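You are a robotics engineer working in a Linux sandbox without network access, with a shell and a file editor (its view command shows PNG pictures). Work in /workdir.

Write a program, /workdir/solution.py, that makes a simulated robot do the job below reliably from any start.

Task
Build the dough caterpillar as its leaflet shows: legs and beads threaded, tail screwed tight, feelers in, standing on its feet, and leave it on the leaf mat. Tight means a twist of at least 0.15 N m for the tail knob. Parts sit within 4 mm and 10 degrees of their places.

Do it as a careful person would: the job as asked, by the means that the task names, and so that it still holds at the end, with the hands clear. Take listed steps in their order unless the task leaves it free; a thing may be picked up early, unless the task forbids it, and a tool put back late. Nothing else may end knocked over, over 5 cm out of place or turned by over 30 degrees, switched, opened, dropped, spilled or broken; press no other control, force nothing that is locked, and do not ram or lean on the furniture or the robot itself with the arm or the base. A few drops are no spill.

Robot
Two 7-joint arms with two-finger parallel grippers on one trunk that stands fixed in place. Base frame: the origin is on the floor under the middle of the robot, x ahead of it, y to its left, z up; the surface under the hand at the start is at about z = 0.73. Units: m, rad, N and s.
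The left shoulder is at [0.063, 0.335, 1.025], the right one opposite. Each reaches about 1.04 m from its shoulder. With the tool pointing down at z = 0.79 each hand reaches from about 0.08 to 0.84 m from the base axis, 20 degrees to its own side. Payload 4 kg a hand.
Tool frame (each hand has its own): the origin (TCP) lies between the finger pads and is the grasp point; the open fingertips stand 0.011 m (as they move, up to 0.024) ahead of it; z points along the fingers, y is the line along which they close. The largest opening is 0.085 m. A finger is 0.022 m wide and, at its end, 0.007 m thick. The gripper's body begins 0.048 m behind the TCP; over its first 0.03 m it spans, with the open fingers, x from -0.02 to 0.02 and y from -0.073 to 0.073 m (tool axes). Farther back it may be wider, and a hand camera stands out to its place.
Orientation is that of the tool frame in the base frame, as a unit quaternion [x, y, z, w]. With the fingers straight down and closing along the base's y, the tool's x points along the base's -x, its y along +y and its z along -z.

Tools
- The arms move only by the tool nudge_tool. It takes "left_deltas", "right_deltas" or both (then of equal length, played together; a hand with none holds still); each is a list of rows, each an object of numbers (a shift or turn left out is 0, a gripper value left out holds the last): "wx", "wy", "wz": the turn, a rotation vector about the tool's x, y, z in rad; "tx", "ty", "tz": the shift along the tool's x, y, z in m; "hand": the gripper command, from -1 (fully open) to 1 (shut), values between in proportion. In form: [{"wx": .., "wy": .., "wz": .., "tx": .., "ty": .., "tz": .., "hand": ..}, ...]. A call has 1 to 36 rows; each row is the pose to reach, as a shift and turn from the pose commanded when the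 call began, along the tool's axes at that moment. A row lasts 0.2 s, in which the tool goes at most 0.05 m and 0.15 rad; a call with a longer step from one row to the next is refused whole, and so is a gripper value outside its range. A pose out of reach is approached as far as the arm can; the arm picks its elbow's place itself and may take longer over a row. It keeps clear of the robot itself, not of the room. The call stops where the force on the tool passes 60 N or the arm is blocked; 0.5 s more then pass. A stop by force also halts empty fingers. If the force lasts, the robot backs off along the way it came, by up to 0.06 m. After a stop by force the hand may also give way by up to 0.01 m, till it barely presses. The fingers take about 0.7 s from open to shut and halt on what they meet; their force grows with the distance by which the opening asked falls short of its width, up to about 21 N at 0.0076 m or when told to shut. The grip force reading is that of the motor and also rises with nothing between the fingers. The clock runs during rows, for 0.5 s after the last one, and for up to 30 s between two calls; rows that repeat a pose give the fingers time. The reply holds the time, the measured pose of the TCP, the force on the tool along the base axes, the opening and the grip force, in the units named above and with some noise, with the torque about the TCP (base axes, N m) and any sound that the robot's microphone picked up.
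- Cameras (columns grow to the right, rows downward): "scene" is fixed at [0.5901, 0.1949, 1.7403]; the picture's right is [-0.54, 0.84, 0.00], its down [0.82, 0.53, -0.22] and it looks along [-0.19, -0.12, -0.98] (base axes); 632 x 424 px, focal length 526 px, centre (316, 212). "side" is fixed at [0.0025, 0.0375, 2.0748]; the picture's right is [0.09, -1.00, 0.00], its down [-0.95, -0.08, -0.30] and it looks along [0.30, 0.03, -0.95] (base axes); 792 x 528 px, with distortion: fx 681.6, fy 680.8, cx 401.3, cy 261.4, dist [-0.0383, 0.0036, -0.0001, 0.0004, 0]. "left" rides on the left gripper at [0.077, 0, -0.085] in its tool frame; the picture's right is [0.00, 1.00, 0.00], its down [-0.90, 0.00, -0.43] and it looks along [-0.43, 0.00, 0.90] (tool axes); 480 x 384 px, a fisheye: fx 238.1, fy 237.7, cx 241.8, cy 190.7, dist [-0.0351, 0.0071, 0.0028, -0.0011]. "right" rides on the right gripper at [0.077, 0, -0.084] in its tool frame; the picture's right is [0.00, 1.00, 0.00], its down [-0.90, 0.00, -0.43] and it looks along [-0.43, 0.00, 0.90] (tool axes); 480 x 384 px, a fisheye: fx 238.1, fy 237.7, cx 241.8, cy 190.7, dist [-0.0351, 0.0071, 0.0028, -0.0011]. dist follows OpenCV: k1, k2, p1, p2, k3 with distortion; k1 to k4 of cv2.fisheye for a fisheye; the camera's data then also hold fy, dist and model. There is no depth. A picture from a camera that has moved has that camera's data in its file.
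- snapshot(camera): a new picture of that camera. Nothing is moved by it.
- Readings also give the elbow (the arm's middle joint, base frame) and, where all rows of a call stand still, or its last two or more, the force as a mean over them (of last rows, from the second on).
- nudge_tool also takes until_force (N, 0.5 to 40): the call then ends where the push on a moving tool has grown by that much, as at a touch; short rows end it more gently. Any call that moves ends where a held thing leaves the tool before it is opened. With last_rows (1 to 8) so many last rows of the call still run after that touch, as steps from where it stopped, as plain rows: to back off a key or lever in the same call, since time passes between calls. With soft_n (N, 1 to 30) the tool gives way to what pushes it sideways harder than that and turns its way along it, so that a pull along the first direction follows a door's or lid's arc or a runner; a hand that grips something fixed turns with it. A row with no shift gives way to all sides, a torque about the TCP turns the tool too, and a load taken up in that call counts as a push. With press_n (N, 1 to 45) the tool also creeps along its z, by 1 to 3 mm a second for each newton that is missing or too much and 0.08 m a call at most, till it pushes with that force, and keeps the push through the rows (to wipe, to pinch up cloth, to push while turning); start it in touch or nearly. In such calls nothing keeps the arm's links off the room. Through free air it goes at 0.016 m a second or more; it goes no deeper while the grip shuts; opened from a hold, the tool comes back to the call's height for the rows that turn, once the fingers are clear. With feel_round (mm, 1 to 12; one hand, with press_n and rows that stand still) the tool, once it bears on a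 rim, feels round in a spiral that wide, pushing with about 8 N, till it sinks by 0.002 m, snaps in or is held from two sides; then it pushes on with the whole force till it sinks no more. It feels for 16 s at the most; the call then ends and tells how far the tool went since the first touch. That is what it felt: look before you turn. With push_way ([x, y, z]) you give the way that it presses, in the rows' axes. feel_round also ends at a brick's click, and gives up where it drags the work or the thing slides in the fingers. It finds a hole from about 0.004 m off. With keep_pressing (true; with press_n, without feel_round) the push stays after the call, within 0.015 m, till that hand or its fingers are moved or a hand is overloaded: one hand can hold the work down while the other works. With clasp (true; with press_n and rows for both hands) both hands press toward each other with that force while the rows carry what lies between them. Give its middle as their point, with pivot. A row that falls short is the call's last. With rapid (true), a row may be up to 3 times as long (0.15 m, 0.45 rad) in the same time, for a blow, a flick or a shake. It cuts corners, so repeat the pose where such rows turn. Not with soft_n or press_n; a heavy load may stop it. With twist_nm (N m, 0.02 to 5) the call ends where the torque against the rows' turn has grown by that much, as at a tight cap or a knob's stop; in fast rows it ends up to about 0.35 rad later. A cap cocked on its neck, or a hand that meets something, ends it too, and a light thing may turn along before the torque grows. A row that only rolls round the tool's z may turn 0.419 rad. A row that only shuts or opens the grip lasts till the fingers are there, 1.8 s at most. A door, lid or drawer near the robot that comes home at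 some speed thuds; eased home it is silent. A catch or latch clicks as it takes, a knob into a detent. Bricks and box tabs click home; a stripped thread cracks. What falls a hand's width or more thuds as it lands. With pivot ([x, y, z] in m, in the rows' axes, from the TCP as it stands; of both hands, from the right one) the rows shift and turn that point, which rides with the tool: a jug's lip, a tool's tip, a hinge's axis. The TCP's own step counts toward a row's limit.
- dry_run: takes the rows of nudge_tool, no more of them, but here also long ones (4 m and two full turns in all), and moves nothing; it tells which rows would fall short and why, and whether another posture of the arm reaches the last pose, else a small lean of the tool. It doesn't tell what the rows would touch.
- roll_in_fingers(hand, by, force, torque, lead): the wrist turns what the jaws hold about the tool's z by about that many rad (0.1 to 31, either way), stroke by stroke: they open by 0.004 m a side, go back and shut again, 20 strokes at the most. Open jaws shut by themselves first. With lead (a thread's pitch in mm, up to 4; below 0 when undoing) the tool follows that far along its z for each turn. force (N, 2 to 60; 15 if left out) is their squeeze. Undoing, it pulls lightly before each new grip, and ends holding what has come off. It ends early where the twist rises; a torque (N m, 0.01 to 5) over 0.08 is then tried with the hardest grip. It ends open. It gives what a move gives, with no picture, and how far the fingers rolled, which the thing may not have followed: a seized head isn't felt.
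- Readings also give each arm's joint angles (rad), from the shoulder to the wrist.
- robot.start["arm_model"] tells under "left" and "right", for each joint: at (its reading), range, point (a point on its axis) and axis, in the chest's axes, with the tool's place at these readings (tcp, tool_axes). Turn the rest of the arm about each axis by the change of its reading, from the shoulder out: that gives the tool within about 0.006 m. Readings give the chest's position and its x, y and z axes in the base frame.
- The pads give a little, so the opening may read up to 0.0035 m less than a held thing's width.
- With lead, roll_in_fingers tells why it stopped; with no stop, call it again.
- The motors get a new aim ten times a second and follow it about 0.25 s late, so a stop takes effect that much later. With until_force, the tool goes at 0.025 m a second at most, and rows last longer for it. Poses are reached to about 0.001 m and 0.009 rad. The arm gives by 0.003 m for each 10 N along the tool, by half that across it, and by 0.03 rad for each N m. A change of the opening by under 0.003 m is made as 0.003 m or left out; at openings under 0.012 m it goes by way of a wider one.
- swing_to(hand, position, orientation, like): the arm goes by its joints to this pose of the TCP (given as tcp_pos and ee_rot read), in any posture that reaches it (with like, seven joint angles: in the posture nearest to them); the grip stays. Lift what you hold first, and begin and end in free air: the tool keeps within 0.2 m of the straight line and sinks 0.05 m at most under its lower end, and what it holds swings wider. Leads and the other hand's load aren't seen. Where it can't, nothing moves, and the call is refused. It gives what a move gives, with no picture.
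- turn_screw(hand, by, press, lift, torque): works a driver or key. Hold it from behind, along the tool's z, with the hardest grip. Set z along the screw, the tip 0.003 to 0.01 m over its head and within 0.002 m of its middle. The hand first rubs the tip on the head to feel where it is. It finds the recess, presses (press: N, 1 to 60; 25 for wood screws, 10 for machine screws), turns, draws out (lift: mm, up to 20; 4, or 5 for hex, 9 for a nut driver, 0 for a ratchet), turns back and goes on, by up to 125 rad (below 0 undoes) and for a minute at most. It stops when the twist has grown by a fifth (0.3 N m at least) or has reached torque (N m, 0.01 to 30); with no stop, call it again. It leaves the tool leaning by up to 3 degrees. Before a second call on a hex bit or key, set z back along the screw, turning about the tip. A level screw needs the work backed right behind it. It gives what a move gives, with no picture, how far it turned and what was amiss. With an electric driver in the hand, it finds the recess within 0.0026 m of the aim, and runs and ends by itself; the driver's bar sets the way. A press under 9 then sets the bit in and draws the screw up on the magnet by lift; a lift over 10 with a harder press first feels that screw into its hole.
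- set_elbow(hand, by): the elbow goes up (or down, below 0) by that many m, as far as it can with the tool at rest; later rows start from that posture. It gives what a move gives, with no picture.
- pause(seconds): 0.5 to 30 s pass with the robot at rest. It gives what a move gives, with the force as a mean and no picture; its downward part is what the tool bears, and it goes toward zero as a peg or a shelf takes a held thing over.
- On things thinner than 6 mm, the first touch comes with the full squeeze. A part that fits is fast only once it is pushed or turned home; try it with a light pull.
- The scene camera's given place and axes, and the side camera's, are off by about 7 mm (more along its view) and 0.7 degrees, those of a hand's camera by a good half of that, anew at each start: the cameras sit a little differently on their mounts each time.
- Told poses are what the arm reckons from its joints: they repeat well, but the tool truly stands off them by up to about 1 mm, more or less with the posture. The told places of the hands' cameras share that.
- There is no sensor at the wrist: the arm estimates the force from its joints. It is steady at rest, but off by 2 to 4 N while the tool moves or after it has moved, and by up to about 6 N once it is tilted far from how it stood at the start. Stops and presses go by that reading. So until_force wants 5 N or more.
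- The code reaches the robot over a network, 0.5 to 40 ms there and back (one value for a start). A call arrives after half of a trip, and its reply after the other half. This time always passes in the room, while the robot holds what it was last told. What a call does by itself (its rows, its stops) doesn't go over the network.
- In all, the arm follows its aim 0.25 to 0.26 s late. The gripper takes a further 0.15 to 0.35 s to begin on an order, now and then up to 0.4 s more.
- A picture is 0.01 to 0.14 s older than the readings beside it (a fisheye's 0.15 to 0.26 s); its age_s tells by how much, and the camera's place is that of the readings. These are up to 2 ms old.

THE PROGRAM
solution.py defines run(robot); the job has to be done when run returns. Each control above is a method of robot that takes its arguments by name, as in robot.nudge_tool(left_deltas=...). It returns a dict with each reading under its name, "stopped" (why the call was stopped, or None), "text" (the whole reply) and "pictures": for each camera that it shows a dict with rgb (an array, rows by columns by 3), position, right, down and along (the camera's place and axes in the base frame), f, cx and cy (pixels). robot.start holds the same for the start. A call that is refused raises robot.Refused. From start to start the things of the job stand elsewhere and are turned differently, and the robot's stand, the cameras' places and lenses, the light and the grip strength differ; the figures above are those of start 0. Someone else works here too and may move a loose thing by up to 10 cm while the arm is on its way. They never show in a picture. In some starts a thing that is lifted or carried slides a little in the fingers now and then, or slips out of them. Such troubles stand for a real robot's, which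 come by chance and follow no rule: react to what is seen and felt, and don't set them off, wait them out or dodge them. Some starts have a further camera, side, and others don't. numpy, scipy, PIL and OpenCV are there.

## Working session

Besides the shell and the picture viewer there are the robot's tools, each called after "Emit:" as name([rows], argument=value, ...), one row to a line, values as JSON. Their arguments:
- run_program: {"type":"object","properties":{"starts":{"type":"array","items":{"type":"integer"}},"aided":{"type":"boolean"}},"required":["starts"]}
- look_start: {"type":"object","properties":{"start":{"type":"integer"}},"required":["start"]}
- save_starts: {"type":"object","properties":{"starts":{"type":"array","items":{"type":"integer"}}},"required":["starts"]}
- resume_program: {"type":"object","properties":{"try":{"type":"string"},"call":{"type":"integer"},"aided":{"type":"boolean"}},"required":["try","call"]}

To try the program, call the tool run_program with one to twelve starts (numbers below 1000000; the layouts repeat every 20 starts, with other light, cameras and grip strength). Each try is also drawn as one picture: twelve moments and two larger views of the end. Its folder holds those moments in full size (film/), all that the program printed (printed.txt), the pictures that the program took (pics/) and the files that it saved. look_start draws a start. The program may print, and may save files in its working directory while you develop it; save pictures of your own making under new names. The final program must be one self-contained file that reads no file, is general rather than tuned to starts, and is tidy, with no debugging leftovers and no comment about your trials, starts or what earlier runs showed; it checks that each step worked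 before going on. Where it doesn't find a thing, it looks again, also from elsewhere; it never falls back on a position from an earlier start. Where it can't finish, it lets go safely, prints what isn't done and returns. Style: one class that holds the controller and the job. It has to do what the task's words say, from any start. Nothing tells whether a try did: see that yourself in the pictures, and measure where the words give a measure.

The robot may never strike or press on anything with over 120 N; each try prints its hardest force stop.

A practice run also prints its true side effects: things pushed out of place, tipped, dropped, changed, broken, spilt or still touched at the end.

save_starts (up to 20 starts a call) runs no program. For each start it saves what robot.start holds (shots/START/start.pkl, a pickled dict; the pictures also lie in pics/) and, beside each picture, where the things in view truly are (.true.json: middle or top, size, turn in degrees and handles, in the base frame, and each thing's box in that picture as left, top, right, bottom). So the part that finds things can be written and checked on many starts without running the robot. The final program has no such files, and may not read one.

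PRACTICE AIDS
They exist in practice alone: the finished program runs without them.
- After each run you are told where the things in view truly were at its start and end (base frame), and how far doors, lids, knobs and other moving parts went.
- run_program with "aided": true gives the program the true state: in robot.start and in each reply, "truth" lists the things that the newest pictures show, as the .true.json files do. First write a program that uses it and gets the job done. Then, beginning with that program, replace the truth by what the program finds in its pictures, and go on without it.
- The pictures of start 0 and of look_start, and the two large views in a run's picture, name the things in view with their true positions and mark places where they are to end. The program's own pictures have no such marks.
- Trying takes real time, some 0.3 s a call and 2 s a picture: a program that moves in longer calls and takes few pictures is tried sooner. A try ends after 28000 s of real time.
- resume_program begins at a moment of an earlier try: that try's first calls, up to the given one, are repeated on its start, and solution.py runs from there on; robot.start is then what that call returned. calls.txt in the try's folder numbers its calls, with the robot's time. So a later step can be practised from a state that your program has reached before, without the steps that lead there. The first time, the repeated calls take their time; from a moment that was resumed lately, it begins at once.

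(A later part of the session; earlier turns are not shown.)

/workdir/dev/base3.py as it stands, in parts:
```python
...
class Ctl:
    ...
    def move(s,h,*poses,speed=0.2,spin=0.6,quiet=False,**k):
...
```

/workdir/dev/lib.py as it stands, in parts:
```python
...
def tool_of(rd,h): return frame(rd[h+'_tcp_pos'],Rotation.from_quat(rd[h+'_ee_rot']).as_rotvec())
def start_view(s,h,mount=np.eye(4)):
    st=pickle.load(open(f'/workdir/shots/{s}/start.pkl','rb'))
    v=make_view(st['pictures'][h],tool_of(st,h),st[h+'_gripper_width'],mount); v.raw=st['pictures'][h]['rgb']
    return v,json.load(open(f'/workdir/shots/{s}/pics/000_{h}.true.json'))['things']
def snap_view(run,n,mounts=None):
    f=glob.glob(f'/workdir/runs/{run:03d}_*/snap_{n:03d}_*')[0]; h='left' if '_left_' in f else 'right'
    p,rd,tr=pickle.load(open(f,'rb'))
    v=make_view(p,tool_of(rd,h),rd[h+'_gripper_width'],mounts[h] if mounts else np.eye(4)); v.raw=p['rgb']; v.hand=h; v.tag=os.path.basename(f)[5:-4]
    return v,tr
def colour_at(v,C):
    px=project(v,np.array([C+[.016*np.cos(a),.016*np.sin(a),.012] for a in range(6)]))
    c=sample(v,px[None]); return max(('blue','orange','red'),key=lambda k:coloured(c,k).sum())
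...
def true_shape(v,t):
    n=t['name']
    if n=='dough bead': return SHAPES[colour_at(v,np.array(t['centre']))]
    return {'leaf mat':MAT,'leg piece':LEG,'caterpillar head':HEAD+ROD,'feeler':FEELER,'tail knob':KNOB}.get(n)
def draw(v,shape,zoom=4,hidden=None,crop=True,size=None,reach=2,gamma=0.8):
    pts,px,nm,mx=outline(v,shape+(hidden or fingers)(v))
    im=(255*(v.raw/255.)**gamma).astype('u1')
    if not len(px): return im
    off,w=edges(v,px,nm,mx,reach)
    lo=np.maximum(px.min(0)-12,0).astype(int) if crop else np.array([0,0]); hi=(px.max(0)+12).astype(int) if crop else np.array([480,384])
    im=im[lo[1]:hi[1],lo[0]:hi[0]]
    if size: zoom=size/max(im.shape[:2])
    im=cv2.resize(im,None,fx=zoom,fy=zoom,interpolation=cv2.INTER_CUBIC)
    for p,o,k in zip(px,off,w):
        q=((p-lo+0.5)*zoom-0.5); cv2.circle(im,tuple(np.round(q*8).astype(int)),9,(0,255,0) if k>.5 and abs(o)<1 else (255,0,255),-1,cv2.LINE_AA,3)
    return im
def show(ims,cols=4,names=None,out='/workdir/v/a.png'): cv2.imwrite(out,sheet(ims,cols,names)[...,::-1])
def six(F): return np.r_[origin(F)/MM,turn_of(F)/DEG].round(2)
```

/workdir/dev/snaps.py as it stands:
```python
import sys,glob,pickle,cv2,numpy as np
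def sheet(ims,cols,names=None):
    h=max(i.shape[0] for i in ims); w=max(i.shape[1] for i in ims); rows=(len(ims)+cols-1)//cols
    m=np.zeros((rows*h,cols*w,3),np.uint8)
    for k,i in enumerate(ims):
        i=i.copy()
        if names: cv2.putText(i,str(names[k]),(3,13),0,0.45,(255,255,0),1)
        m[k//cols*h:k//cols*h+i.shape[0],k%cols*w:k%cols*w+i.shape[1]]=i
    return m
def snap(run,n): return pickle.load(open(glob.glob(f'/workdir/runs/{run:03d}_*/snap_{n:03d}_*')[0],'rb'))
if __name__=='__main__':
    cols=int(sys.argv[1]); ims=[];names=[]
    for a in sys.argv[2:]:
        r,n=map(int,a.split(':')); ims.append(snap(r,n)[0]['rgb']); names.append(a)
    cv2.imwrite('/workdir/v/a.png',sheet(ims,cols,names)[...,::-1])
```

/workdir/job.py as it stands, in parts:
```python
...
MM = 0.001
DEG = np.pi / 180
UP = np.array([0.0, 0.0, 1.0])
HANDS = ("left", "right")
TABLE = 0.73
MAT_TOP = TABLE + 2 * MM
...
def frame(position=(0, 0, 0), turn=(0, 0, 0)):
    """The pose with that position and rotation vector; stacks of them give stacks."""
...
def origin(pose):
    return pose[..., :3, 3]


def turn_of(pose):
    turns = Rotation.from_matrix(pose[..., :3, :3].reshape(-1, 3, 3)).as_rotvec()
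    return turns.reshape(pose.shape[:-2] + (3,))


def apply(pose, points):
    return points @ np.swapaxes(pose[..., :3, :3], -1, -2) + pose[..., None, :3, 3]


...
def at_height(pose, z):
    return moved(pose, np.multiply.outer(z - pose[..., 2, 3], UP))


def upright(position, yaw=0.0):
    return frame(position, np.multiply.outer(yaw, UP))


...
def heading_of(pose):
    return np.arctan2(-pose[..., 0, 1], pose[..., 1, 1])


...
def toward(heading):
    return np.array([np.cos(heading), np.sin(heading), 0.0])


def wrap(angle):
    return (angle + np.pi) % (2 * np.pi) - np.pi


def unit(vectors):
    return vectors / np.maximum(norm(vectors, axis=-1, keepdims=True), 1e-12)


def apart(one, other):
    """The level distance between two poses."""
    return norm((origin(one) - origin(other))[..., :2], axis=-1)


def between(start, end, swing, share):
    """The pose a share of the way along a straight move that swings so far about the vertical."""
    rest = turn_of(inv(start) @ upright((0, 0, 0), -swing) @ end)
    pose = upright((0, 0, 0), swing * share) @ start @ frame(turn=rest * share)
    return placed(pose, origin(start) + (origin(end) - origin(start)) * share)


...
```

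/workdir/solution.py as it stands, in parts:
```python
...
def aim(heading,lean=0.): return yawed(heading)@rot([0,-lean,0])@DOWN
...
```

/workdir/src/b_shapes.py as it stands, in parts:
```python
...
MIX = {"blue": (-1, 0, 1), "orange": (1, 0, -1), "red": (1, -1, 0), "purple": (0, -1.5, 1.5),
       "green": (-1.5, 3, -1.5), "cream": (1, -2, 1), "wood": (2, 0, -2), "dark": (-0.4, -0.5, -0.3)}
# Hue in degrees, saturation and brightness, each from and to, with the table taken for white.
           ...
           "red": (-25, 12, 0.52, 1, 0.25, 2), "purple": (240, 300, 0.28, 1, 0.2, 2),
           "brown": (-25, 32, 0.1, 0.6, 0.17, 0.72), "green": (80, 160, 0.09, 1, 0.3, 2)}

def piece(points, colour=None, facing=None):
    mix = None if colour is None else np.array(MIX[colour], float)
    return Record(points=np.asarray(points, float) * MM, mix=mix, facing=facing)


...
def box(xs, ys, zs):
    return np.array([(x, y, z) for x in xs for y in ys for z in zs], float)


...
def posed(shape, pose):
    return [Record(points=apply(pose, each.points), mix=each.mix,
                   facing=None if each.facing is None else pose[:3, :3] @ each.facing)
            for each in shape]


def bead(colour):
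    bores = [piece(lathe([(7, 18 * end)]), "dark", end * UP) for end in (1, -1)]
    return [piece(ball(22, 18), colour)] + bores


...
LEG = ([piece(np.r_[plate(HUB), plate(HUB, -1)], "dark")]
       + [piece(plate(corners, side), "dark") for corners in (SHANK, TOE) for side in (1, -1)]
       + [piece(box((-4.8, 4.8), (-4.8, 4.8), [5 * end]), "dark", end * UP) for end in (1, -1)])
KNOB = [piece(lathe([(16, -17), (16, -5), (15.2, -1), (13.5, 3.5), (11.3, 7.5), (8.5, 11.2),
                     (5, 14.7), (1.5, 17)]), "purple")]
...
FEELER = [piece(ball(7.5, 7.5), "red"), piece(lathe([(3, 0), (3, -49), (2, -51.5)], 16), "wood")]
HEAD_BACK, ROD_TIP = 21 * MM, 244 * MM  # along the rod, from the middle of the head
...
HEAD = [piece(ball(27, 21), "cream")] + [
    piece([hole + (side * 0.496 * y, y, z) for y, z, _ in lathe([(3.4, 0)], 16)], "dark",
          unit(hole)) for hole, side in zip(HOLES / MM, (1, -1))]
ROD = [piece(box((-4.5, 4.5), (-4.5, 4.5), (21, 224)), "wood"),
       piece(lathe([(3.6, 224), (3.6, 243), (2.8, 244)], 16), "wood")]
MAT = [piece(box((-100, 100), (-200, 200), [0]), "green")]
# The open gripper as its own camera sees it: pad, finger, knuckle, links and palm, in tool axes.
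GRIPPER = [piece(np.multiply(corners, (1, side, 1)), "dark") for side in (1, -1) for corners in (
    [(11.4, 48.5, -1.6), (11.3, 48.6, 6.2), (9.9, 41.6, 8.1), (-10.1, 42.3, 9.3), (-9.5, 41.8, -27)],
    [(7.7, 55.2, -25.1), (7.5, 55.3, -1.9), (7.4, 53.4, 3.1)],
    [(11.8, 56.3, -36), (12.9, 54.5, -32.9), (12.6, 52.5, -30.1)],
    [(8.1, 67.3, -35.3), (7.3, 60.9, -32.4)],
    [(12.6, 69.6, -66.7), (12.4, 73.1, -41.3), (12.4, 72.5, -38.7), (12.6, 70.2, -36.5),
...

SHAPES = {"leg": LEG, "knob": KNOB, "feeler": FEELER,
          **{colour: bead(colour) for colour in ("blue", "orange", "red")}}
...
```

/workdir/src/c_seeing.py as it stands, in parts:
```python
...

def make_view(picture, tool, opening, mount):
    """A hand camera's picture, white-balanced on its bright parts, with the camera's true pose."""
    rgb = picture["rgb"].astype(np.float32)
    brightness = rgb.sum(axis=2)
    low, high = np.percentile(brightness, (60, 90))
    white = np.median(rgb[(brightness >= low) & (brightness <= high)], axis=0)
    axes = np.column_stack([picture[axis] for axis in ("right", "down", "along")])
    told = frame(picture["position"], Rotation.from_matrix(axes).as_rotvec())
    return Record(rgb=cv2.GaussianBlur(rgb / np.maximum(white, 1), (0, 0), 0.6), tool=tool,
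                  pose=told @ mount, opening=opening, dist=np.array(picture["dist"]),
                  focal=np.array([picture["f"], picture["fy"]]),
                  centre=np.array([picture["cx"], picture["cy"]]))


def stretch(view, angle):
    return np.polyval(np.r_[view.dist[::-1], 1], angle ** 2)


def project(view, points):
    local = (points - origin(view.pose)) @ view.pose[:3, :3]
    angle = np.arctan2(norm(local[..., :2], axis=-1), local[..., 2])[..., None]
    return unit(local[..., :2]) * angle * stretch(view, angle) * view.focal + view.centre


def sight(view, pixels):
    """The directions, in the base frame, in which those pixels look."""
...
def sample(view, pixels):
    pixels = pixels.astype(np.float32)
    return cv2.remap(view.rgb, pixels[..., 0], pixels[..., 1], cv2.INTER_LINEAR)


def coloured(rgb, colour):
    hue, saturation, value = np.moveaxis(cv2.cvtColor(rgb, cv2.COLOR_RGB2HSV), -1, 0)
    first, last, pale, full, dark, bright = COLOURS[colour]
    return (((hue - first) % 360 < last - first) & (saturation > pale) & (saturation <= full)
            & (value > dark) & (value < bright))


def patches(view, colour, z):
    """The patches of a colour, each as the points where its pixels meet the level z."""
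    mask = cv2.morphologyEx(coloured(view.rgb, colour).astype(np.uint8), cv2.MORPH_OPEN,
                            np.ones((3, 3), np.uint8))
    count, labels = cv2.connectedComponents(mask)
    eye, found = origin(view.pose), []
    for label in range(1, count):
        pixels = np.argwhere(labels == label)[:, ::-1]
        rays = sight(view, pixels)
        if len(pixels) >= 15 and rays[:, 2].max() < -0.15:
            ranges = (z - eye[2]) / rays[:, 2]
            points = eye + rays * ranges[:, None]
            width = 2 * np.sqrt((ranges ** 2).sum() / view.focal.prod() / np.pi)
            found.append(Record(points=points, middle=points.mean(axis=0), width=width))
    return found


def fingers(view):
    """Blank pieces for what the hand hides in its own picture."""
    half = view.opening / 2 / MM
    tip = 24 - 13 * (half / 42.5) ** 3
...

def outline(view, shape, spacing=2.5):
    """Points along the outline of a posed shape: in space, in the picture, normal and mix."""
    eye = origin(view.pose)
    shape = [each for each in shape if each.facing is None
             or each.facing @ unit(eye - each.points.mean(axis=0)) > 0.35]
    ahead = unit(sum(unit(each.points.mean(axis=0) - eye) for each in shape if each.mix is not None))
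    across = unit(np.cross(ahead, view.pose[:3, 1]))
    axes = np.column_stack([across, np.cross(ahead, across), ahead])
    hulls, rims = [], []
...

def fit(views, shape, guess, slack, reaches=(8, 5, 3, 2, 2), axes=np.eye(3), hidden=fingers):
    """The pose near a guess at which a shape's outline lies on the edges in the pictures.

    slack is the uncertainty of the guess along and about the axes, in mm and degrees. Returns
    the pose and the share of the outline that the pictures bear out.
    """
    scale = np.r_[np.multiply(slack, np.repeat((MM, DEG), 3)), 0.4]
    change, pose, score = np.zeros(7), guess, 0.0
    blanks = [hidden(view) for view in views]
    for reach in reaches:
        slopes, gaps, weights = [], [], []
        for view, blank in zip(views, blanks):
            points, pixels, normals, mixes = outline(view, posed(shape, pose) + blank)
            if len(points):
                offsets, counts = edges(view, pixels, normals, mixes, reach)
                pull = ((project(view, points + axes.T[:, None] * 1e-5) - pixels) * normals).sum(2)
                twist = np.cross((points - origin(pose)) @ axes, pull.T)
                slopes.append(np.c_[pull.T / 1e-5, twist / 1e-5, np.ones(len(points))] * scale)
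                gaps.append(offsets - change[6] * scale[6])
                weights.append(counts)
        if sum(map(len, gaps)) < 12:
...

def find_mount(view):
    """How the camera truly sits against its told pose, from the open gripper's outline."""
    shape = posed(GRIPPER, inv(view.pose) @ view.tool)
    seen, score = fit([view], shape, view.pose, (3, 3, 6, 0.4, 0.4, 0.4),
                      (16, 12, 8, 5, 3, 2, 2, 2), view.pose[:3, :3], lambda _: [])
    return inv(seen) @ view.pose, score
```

```bash
cd /workdir && python3 - <<'EOF'
import re
s=open('src/b_shapes.py').read()
s=s.replace('''MAT = [piece(box((-100, 100), (-200, 200), [0]), "green")]
''','''BLOCK = [piece(box((-21, 69), (-20, 20), (-56.5, -34.5)), "wood")]   # about one of its feelers
''')
s=s.replace('''       "green": (-1.5, 3, -1.5), "cream"''','''       "pale": (0, 0, 2), "cream"''')
s=s.replace('''"green": (80, 160, 0.09, 1, 0.3, 2)}''','''"green": (80, 160, 0.09, 1, 0.3, 2),
           "wood": (10, 50, 0.2, 0.6, 0.45, 1.1)}''')
s=s[:s.index('SHAPES = {')]+'''

def kind_of_part(shape, colour, radius, standing, lying, patch, opening, squeeze, gripped):
    """A kind of part, from measures in mm.

    standing and lying are the heights of its middle over the table, patch is the least and the
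    greatest width of its patch of colour. The fingers come with the opening, are told to shut
    to the squeeze and then read at least as wide as gripped.
    """
    return Record(shape=shape, colour=colour, radius=radius * MM, standing=standing * MM,
                  lying=lying * MM, patch=np.multiply(patch, MM), opening=opening * MM,
                  squeeze=squeeze * MM, gripped=gripped * MM)


PARTS = {"leg": kind_of_part(LEG, "brown", 32, 5, 5, (25, 65), 48, 0, 25),
         "knob": kind_of_part(KNOB, "purple", 17, 17, 16, (24, 50), 55, 0, 28),
         "feeler": kind_of_part(FEELER, "red", 9, 56.5, 7.5, (9, 23), 35, 0, 11),
         **{colour: kind_of_part(bead(colour), colour, 23, 18, 22, (32, 68), 64, 38, 38.7)
            for colour in ("blue", "orange", "red")}}
ORDER = ("leg", "blue", "orange", "leg", "red", "blue", "leg", "orange", "knob")
LENGTHS = np.array([2 * PARTS[kind].standing for kind in ORDER])
PLACES = frame(np.outer(HEAD_BACK + np.cumsum(LENGTHS) - LENGTHS / 2, UP))   # seen from the head


def body_shape(count):
    """The head and its rod with so many parts on it."""
    return HEAD + ROD + [each for kind, place in zip(ORDER[:count], PLACES)
                         for each in posed(PARTS[kind].shape, place)]
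'''
open('src/b_shapes.py','w').write(s)

s=open('src/c_seeing.py').read()
s=s[:s.index('def make_view')]+'''def make_view(picture, tool, opening, mount=None):
    """A hand camera's picture, white-balanced on its bright parts, with the camera's pose.

    mount is the camera's pose in the tool's frame, and the told one where it is left out.
    """
    rgb = picture["rgb"].astype(np.float32)
    brightness = rgb.sum(axis=2)
    low, high = np.percentile(brightness, (60, 90))
    white = np.median(rgb[(brightness >= low) & (brightness <= high)], axis=0)
    axes = np.column_stack([picture[axis] for axis in ("right", "down", "along")])
    told = frame(picture["position"], Rotation.from_matrix(axes).as_rotvec())
    return Record(rgb=cv2.GaussianBlur(rgb / np.maximum(white, 1), (0, 0), 0.6), tool=tool,
                  pose=told if mount is None else tool @ mount, dist=np.array(picture["dist"]),
                  focal=np.array([picture["f"], picture["fy"]]),
                  centre=np.array([picture["cx"], picture["cy"]]),
                  blanks=posed(fingers(opening), tool))


def fingers(opening):
    """Blank pieces for what the hand hides in its own picture."""
    half = opening / 2 / MM
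    tip = 24 - 13 * (half / 42.5) ** 3
    blocks = [box((-11, 11), (half, half + 8), (tip - 38, tip)),
              box((-8, 8), (half, half + 14), (tip - 45, tip - 6)),
              np.r_[box((-14, 19), (half + 1, half + 30), [tip - 42]),
                    box((-19, 19), (0, 62), [-80]), box([-19], (0, 40), [-48])]]
    return [piece(block * (1, side, 1)) for block in blocks for side in (1, -1)]


def hiding(view, shape):
    """The view with whatever a posed shape covers left out."""
    blanks = [piece(each.points / MM) for each in shape if each.facing is None]
    return Record(**{**vars(view), "blanks": view.blanks + blanks})


def from_tool(view):
    """The view in the frame of the tool that took it."""
    back = inv(view.tool)
    return Record(**{**vars(view), "pose": back @ view.pose, "blanks": posed(view.blanks, back)})


'''+s[s.index('def stretch'):s.index('def patches')]+'''def patches(view, colour, z):
    """The patches of a colour, each as the points where its pixels meet the level z."""
    mask = cv2.morphologyEx(coloured(view.rgb, colour).astype(np.uint8), cv2.MORPH_OPEN,
                            np.ones((3, 3), np.uint8))
    for blank in view.blanks:
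        cv2.fillConvexPoly(mask, cv2.convexHull(project(view, blank.points).astype(np.int32)), 0)
    count, labels = cv2.connectedComponents(mask)
    eye, found = origin(view.pose), []
    for label in range(1, count):
        pixels = np.argwhere(labels == label)[:, ::-1]
        rays = sight(view, pixels)
        if len(pixels) >= 15 and rays[:, 2].max() < -0.15:
            ranges = (z - eye[2]) / rays[:, 2]
            points = eye + rays * ranges[:, None]
            width = 2 * np.sqrt((ranges ** 2).sum() / view.focal.prod() / np.pi)
            found.append(Record(points=points, middle=points.mean(axis=0), width=width))
    return found


'''+s[s.index('def outline'):s.index('def find_mount')]+'''def cover(view, shape, colour):
    """The share of a posed shape's outline that has the colour just inside it."""
    solid = [each for each in shape if each.facing is None]
    _, pixels, normals, _ = outline(view, solid + view.blanks)
    if len(pixels) < 6:
        return 0.0
    return coloured(sample(view, (pixels - 2 * normals)[None]), colour).mean()
'''
s=s.replace('''def fit(views, shape, guess, slack, reaches=(8, 5, 3, 2, 2), axes=np.eye(3), hidden=fingers):''','''def fit(views, shape, guess, slack, reaches=(8, 5, 3, 2, 2), axes=np.eye(3)):''')
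s=s.replace('''    blanks = [hidden(view) for view in views]
''','').replace('''for view, blank in zip(views, blanks):''','''for view in views:''').replace('''posed(shape, pose) + blank)''','''posed(shape, pose) + view.blanks)''')
open('src/c_seeing.py','w').write(s)
EOF
cat > src/d_finding.py <<'EOF'


# ------------------------------------------------------------------ finding things

def clearest(fits):
    return max(fits, key=lambda found: found[1], default=(None, 0.0))


def find_mount(view):
    """The camera's pose in the tool's frame, from the open gripper's outline, and the score."""
    view = from_tool(view)
    view.blanks = []
    seen, score = clearest(
        fit([view], posed(GRIPPER, inv(view.pose)), view.pose @ frame((0, 0, depth * MM)),
            (3, 3, 6, 0.4, 0.4, 0.4), (16, 12, 8, 5, 3, 2, 2, 2), view.pose[:3, :3])
        for depth in (-8, -4, 0, 4, 8))
    return view.pose @ inv(seen) @ view.pose, score


def find_mat(views):
    """The middle of the mat, with y along its length and x away from the robot, or None."""
    greens = [max(patches(view, "green", MAT_TOP), key=lambda patch: patch.width, default=None)
              for view in views]
    points = [patch.points[:, :2] for patch in greens if patch and patch.width > 0.1]
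    if not points:
        return None
    middle, sides, angle = cv2.minAreaRect(np.concatenate(points).astype(np.float32))
    yaw = (angle + 90 * (sides[0] > sides[1]) + 90) % 180 - 90
    whole = np.allclose(sorted(sides), (0.2, 0.4), atol=0.03)
    return upright((*middle, MAT_TOP), yaw * DEG) if whole else None


def find_column(views, count):
    """Where the colours of the standing rod with so many parts on it line up best."""
    bands = [(PARTS[kind].colour, place[2, 3]) for kind, place in zip(ORDER[:count], PLACES)]
    bare = np.arange(HEAD_BACK + LENGTHS[:count].sum() + 10 * MM, ROD_TIP, 20 * MM)
    grid = np.moveaxis(np.mgrid[0.25:0.8:3 * MM, -0.4:0.45:3 * MM, 0:1], 0, -1)[:, :, 0]
    grid[..., 2] = MAT_TOP + HEAD_BACK
    votes = np.zeros(grid.shape[:2], np.float32)
    for colour, height in bands + [("wood", height) for height in bare]:
        for view in views:
            votes += coloured(sample(view, project(view, grid + height * UP)), colour)
    return grid.reshape(-1, 3)[np.argmax(cv2.blur(votes, (3, 3)))]


def on_its_side(position, heading):
    """The pose of a lying part whose z points toward the heading."""
    return upright(position, heading) @ frame(turn=(0, np.pi / 2, 0))


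def sized_patches(view, part, height):
    return [patch for patch in patches(view, part.colour, TABLE + height)
            if part.patch[0] < patch.width < part.patch[1]]


def guesses(view, kind):
    """For each patch that may be such a part: the shapes and poses that it may have."""
    part, turns = PARTS[kind], np.arange(0, 360, 30) * DEG
    for stands, lies in zip(patches(view, part.colour, TABLE + part.standing),
                            patches(view, part.colour, TABLE + part.lying)):
        if stands.width > part.patch[1] or lies.width < part.patch[0]:
            continue
        if kind == "leg":
            yield [(LEG, upright(stands.middle - 10 * MM * toward(turn), turn)) for turn in turns]
        elif kind == "feeler":
            yield ([(FEELER + BLOCK, upright(stands.middle, turn)) for turn in turns]
                   + [(FEELER, on_its_side(lies.middle, turn)) for turn in np.r_[turns, turns + 0.26]])
        else:
            yield ([(part.shape, upright(stands.middle))]
                   + [(part.shape, on_its_side(lies.middle, turn))
                      for turn in (turns if kind == "knob" else turns[:6])])


ON_TABLE = (8, 8, 1, 0.2, 0.2, 15)


def find_parts(views, kind):
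    """The poses of the loose parts of a kind that the views show."""
    found = []
    for view in views:
        for options in guesses(view, kind):
            fits = [fit([view], shape, guess, ON_TABLE, (6, 3, 2)) for shape, guess in options]
            pose, score = clearest(fits)
            if score > 0.5:
                found.append((pose, score / norm(origin(pose) - origin(view.pose))))
    poses = []
    for pose, _ in sorted(found, key=lambda each: -each[1]):
        if all(apart(pose, other) > PARTS[kind].radius for other in poses):
            poses.append(pose)
    return poses


def find_obstacles(views):
    """Upright cylinders round all that may be a loose part: x, y, radius, bottom and top."""
    return np.array([(*patch.middle[:2], part.radius, TABLE, TABLE + part.standing + part.lying)
                     for view in views for part in PARTS.values()
                     for patch in sized_patches(view, part, part.standing)]).reshape(-1, 5)
EOF
cat > src/e_arms.py <<'EOF'


# ------------------------------------------------------------------ the arms

JOINT_MARGINS = np.array([0.4, 0.3, 0.4, 0.25, 0.4, 0.25, 0.45])


def arm_model(start, hand):
    model, chest = start["arm_model"][hand], np.array(start["chest position"])
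    turn = Rotation.from_matrix(np.transpose(model["tool_axes"])).as_rotvec()
    return Record(at=np.array(model["at"]), limits=np.transpose(model["range"]),
                  points=chest + model["point"], axes=unit(np.array(model["axis"])),
                  tool=frame(chest + model["tcp"], turn))


def forward(arm, joints):
    """For rows of joint angles: the tool's pose, and each axis as a point and a direction."""
    links = frame(arm.points, (joints - arm.at)[..., None] * arm.axes) @ frame(-arm.points)
    for joint in range(1, 7):
        links[:, joint] = links[:, joint - 1] @ links[:, joint]
    return (links[:, -1] @ arm.tool, apply(links, arm.points[:, None])[:, :, 0],
            (links[..., :3, :3] @ arm.axes[..., None])[..., 0])


def follow(arm, joints, goals, steps=20):
    """Foresees straight moves from rows of joint angles to as many goals.

    Each move swings about the vertical by the way round that suits the arm better. Its strain
    is 0 for an arm at ease and 1 at a joint's limit.
    """
    count = len(joints)
    joints, goals = np.r_[joints, joints], np.r_[goals, goals]
    start = forward(arm, joints)[0]
    swing = wrap(heading_of(goals) - heading_of(start))
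    swing[count:] -= np.copysign(2 * np.pi, swing[count:])
    strain, tools, bones = np.zeros(2 * count), [], []
    for share in np.minimum(np.arange(1, steps + 3) / steps, 1):
        tool, points, axes = forward(arm, joints)
        wanted = between(start, goals, swing, share)
        error = np.c_[origin(wanted) - origin(tool), turn_of(wanted @ inv(tool))]
        slopes = np.concatenate([np.cross(axes, origin(tool)[:, None] - points), axes], axis=2)
        damped = slopes.swapaxes(1, 2) @ slopes + 1e-4 * np.eye(6)
        joints = joints + (slopes @ np.linalg.solve(damped, error[..., None]))[..., 0]
        room = np.minimum(joints - arm.limits[0], arm.limits[1] - joints)
        straight_elbow, straight_wrist = 1.5 - joints[:, 3] / 0.4, 0.6 - abs(joints[:, 5]) / 0.6
        strain = np.max([strain, (1 - room / JOINT_MARGINS).max(axis=1), straight_elbow,
                         straight_wrist], axis=0)
        tools.append(wanted)
        bones.append(points[:, 3:6])
    strain += norm(error[:, :3], axis=1) / 0.01
    effort = strain + 0.05 * abs(swing)
    rows = np.arange(count) + count * (effort[count:] + 0.2 < effort[:count])
    return Record(joints=joints[rows], swing=swing[rows], strain=strain[rows],
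                  tools=np.stack(tools, axis=1)[rows], bones=np.stack(bones, axis=1)[rows])


def hand_balls(opening):
    """Balls that fill the hand from its fingertips to the wrist: x, y, z and radius."""
    half = opening / 2 / MM
    sides = [(x, half + 4, z, 6) for x in (-6, 6) for z in (17, 3)] + [
        (0, half + 8, -12, 12), (0, half + 14, -35, 18), (0, 50, -60, 24), (78, 8, -102, 27)]
    middle = [(0, 0, -72, 24), (-36, 0, -100, 26), (45, 0, -110, 25), (0, 0, -120, 42),
              (0, 0, -170, 45), (0, 0, -220, 48), (0, 0, -265, 50)]
    return np.r_[sides, np.multiply(sides, (1, -1, 1, 1)), middle] * MM


def gaps(move, balls, obstacles):
    """For each foreseen move, how near the hand and the forearm come to each obstacle."""
    centres = np.concatenate([apply(move.tools, balls[:, :3]), move.bones], axis=2)
    radii = np.r_[balls[:, 3], 0.06, 0.055, 0.055]
    least = []
    for x, y, radius, bottom, top in obstacles:
        beside = np.hypot(centres[..., 0] - x, centres[..., 1] - y) - radius
        beyond = np.maximum(centres[..., 2] - top, bottom - centres[..., 2])
        distance = (np.hypot(np.maximum(beside, 0), np.maximum(beyond, 0))
                    + np.minimum(np.maximum(beside, beyond), 0))
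        least.append((distance - radii).min(axis=(1, 2)))
    return np.transpose(least)
EOF
python3 - <<'EOF'
s=open('/workdir/dev/lib.py').read()
s=s.replace("def start_view(s,h,mount=np.eye(4))","def start_view(s,h,mount=None)").replace("mounts[h] if mounts else np.eye(4)","mounts[h] if mounts else None")
s=s.replace("return SHAPES[colour_at(v,np.array(t['centre']))]","return PARTS[colour_at(v,np.array(t['centre']))].shape").replace("'leaf mat':MAT,","")
s=s.replace("shape+(hidden or fingers)(v))","shape+v.blanks)")
open('/workdir/dev/lib.py','w').write(s)
EOF
cat > /tmp/t1.py <<'EOF'
exec(open('dev/lib.py').read())
M={}
for s in range(20):
    M[s]={}
    for h in HANDS:
        v,tr=start_view(s,h); t=time.time(); m,sc=find_mount(v); M[s][h]=m
        print(s,h,round(sc,2),six(inv(inv(v.tool)@v.pose)@m),round(time.time()-t,1))
pickle.dump(M,open('v/mounts2.pkl','wb'))
EOF
python3 /tmp/t1.py
```

```text
0 left 0.48 [1.19 4.89 5.72 0.37 0.02 0.1 ] 0.3
0 right 0.52 [ 0.06  1.05 -0.84 -0.08 -0.02 -0.18] 0.3
1 left 0.5 [ 1.1   1.01  2.15 -0.35 -0.12  0.02] 0.3
1 right 0.51 [-0.02 -1.28 -0.39  0.28 -0.13 -0.24] 0.3
2 left 0.5 [ 1.14  1.78 -0.81 -0.12 -0.02  0.11] 0.3
2 right 0.51 [ 1.12 -0.94 -7.2   0.28  0.14  0.17] 0.2
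3 left 0.5 [-0.64  6.65  2.42 -0.26  0.03 -0.21] 0.3
3 right 0.51 [-0.56  0.11 -2.35 -0.05 -0.11 -0.2 ] 0.2
4 left 0.51 [-3.11 -0.68  4.01  0.03 -0.31  0.04] 0.3
4 right 0.51 [-1.23 -1.18 -1.38  0.1  -0.15  0.01] 0.3
5 left 0.5 [ -1.58   0.27 -13.31  -0.21   0.37  -0.18] 0.3
5 right 0.5 [-4.63  0.13 -8.63  0.32  0.14 -0.52] 0.3
6 left 0.48 [ 1.41  6.1  -5.57  0.22  0.28 -0.07] 0.3
6 right 0.52 [-1.47  0.46 -2.27  0.06  0.22 -0.2 ] 0.3
7 left 0.51 [-1.53  1.55 -3.76 -0.04  0.37  0.14] 0.3
7 right 0.51 [-0.46 -1.53 -2.67  0.47  0.22  0.41] 0.3
8 left 0.51 [ 3.92 -0.63  2.37 -0.07 -0.14  0.01] 0.3
8 right 0.49 [-2.53  3.39  7.82  0.13  0.14  0.51] 0.3
9 left 0.51 [ 3.06  0.29  3.48 -0.   -0.06 -0.1 ] 0.3
9 right 0.48 [ 2.15  4.74  2.83  0.15  0.6  -0.23] 0.3
10 left 0.5 [ 0.22 -1.09  0.78 -0.02 -0.14 -0.38] 0.3
10 right 0.5 [ 3.06  3.07  4.76 -0.14  0.01  0.24] 0.3
11 left 0.49 [ 1.26  0.67  2.64  0.16 -0.23  0.25] 0.3
11 right 0.51 [ 4.32  0.21  1.65 -0.1   0.3  -0.16] 0.3
12 left 0.5 [1.52 4.73 5.43 0.34 0.37 0.23] 0.3
12 right 0.51 [-1.75 -0.45  6.26 -0.39  0.19  0.39] 0.3
13 left 0.48 [ 0.38  0.61 -2.86  0.06  0.18 -0.06] 0.3
13 right 0.51 [-5.18 -2.36  1.71  0.03  0.15 -0.2 ] 0.3
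14 left 0.5 [ 1.87  0.91  2.65  0.23 -0.06  0.5 ] 0.3
14 right 0.51 [-2.21 -0.85 -3.3   0.17  0.42 -0.52] 0.3
15 left 0.48 [-4.02 -0.55  0.11  0.2   0.15 -0.19] 0.3
15 right 0.5 [-1.37 -1.52  5.24  0.25  0.22  0.03] 0.3
16 left 0.51 [-2.91  1.73 -6.44  0.28  0.29 -0.78] 0.3
16 right 0.49 [  2.08   3.32 -11.86  -0.21   0.23  -0.22] 0.3
17 left 0.51 [ 3.44  2.49 -3.58  0.14  0.09  0.17] 0.3
17 right 0.5 [ 1.86  0.6  -2.79  0.01  0.17  0.05] 0.3
18 left 0.48 [-0.06  0.44  8.19  0.39  0.   -0.11] 0.3
18 right 0.5 [ 0.66  3.51  2.5  -0.03  0.3   0.25] 0.3
19 left 0.5 [ 3.92  5.32  3.46 -0.33  0.   -0.47] 0.3
19 right 0.5 [-2.04  0.46  2.84 -0.26  0.18 -0.04] 0.3
```

```bash
cd /workdir && cat > src/f_control.py <<'EOF'


# ------------------------------------------------------------------ the controller and the job

WIDE = 0.085                           # the fingers' greatest opening
CLEAR = 1.06                           # a height of the tool from which it clears the rod
# Where each hand rests and watches the table, and from where else it may look: x, y, heading.
LOOKOUTS = {"left": [(0.47, 0.33, -90), (0.55, 0.25, -180), (0.42, 0.22, 0)],
            "right": [(0.47, -0.22, 90), (0.55, -0.25, 180), (0.42, -0.10, 0)]}


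class Builder:
    """Controls both arms and builds the caterpillar."""

    def __init__(self, robot):
        self.robot, self.readings = robot, robot.start
        self.arms = {hand: arm_model(robot.start, hand) for hand in HANDS}
        self.aims = {hand: self.tool(hand) for hand in HANDS}   # the poses last commanded
        self.resting = set()
        self.mounts = {}
        self.views = []

    # -------------------------------------------------------------- moving

    def tool(self, hand):
        turn = Rotation.from_quat(self.readings[f"{hand}_ee_rot"]).as_rotvec()
        return frame(self.readings[f"{hand}_tcp_pos"], turn)

    def joints(self, hand):
        return np.array([self.readings[f"{hand}_joint angles"]])

    def opening(self, hand):
        return self.readings[f"{hand}_gripper_width"]

    def call(self, name, **arguments):
        self.readings = getattr(self.robot, name)(**arguments)

    def play(self, hand, steps, **options):
        """Runs rows of shifts and turns; tells whether they ended at a touch that was felt for."""
        rows = [dict(zip(("tx", "ty", "tz", "wx", "wy", "wz"), map(float, step))) for step in steps]
        self.resting.discard(hand)
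        self.call("nudge_tool", **{f"{hand}_deltas": rows}, **options)
        wanted, tool = self.aims[hand] @ frame(steps[-1][:3], steps[-1][3:]), self.tool(hand)
        stopped = self.readings["stopped"]
        if not stopped and norm(origin(wanted) - origin(tool)) < 8 * MM:
            self.aims[hand] = between(wanted, tool, 0, 0 if options else 0.3)
            return False
        self.aims[hand] = tool
        if stopped and "as much as was asked" in stopped:
            return True
        raise RuntimeError(stopped or f"the {hand} hand fell short")

    def move(self, hand, *goals, speed=0.2, spin=0.7, **options):
        """Takes the tool through the goals in straight lines; tells whether it felt a touch."""
        pose, joints, path = self.aims[hand], self.joints(hand), []
        for goal in goals:
            foreseen = follow(self.arms[hand], joints, goal[None])
            swing = foreseen.swing[0]
            angle = abs(swing) + norm(turn_of(inv(upright((0, 0, 0), swing) @ pose) @ goal))
            rows = int(max(norm(origin(goal) - origin(pose)) / speed, angle / spin) / 0.2) + 1
            path += [between(pose, goal, swing, (row + 1) / rows) for row in range(rows)]
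            pose, joints = goal, foreseen.joints
        while path:
            ahead = inv(self.aims[hand]) @ np.array(path[:36])
            steps = np.c_[origin(ahead), turn_of(ahead)]
            count = np.argmax(np.r_[norm(steps[:, 3:], axis=1) > 2.8, True])
            if self.play(hand, steps[:count], **options):
                return True
            path = path[count:]
        return False

    def grip(self, hand, opening):
        self.call("nudge_tool", **{f"{hand}_deltas": [{"hand": 1 - 2 * opening / WIDE}]})

    def go_to_lookout(self, hand, number=0):
        x, y, heading = LOOKOUTS[hand][number]
        tool = self.aims[hand]
        raised = aim(origin(at_height(tool, CLEAR)), heading_of(tool))
        self.move(hand, raised, aim((x, y, CLEAR + 0.02), heading * DEG))
        self.grip(hand, WIDE)
        self.call("set_elbow", hand=hand, by=0.3)
        self.aims[hand] = self.tool(hand)
        if number == 0:
            self.resting.add(hand)

    # -------------------------------------------------------------- looking

    def look(self, hand):
        self.call("pause", seconds=0.5)
        picture = self.robot.snapshot(camera=hand)["pictures"][hand]
        return make_view(picture, self.tool(hand), self.opening(hand), self.mounts.get(hand))
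EOF
cat > dev/mk.py <<'EOF'
import sys,glob
src=''.join(open(f).read() for f in sorted(glob.glob('/workdir/src/[a-y]_*.py')))
for f in sys.argv[1:]: src+='\n\n'+open(f).read()
open('/workdir/solution.py','w').write(src)
compile(src,'solution.py','exec')
EOF
cat > dev/d1.py <<'EOF'
import pickle,time
class Dev(Builder):
    n=0
    def look(self,hand,tag=''):
        self.call("pause", seconds=0.5)
        r=self.robot.snapshot(camera=hand); p=r['pictures'][hand]
        pickle.dump((p,{k:v for k,v in self.readings.items() if k!='pictures'},r.get('truth')),open(f'snap_{self.n:03d}_{hand}_{tag}.pkl','wb')); self.n+=1
        return make_view(p, self.tool(hand), self.opening(hand), self.mounts.get(hand))
def run(robot):
    print('begin',time.strftime('%H:%M:%S'))
    b=Dev(robot)
    pickle.dump(robot.start,open('start.pkl','wb'))
    for h in HANDS: b.go_to_lookout(h); print(h,b.joints(h),b.readings[h+'_elbow'],b.readings['t'])
    for h in HANDS: b.look(h,'rest')
    r=robot.dry_run(left_deltas=[dict(tx=0.1),dict(tx=0.1,tz=0.2),dict(tx=0.9,tz=0.2)]); print(r)
    r=robot.dry_run(left_deltas=[dict(tx=0.1),dict(tx=0.1,tz=0.2)]); print(r)
    print('end',time.strftime('%H:%M:%S'))
EOF
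python3 dev/mk.py dev/d1.py
```

```text
(no output)
```

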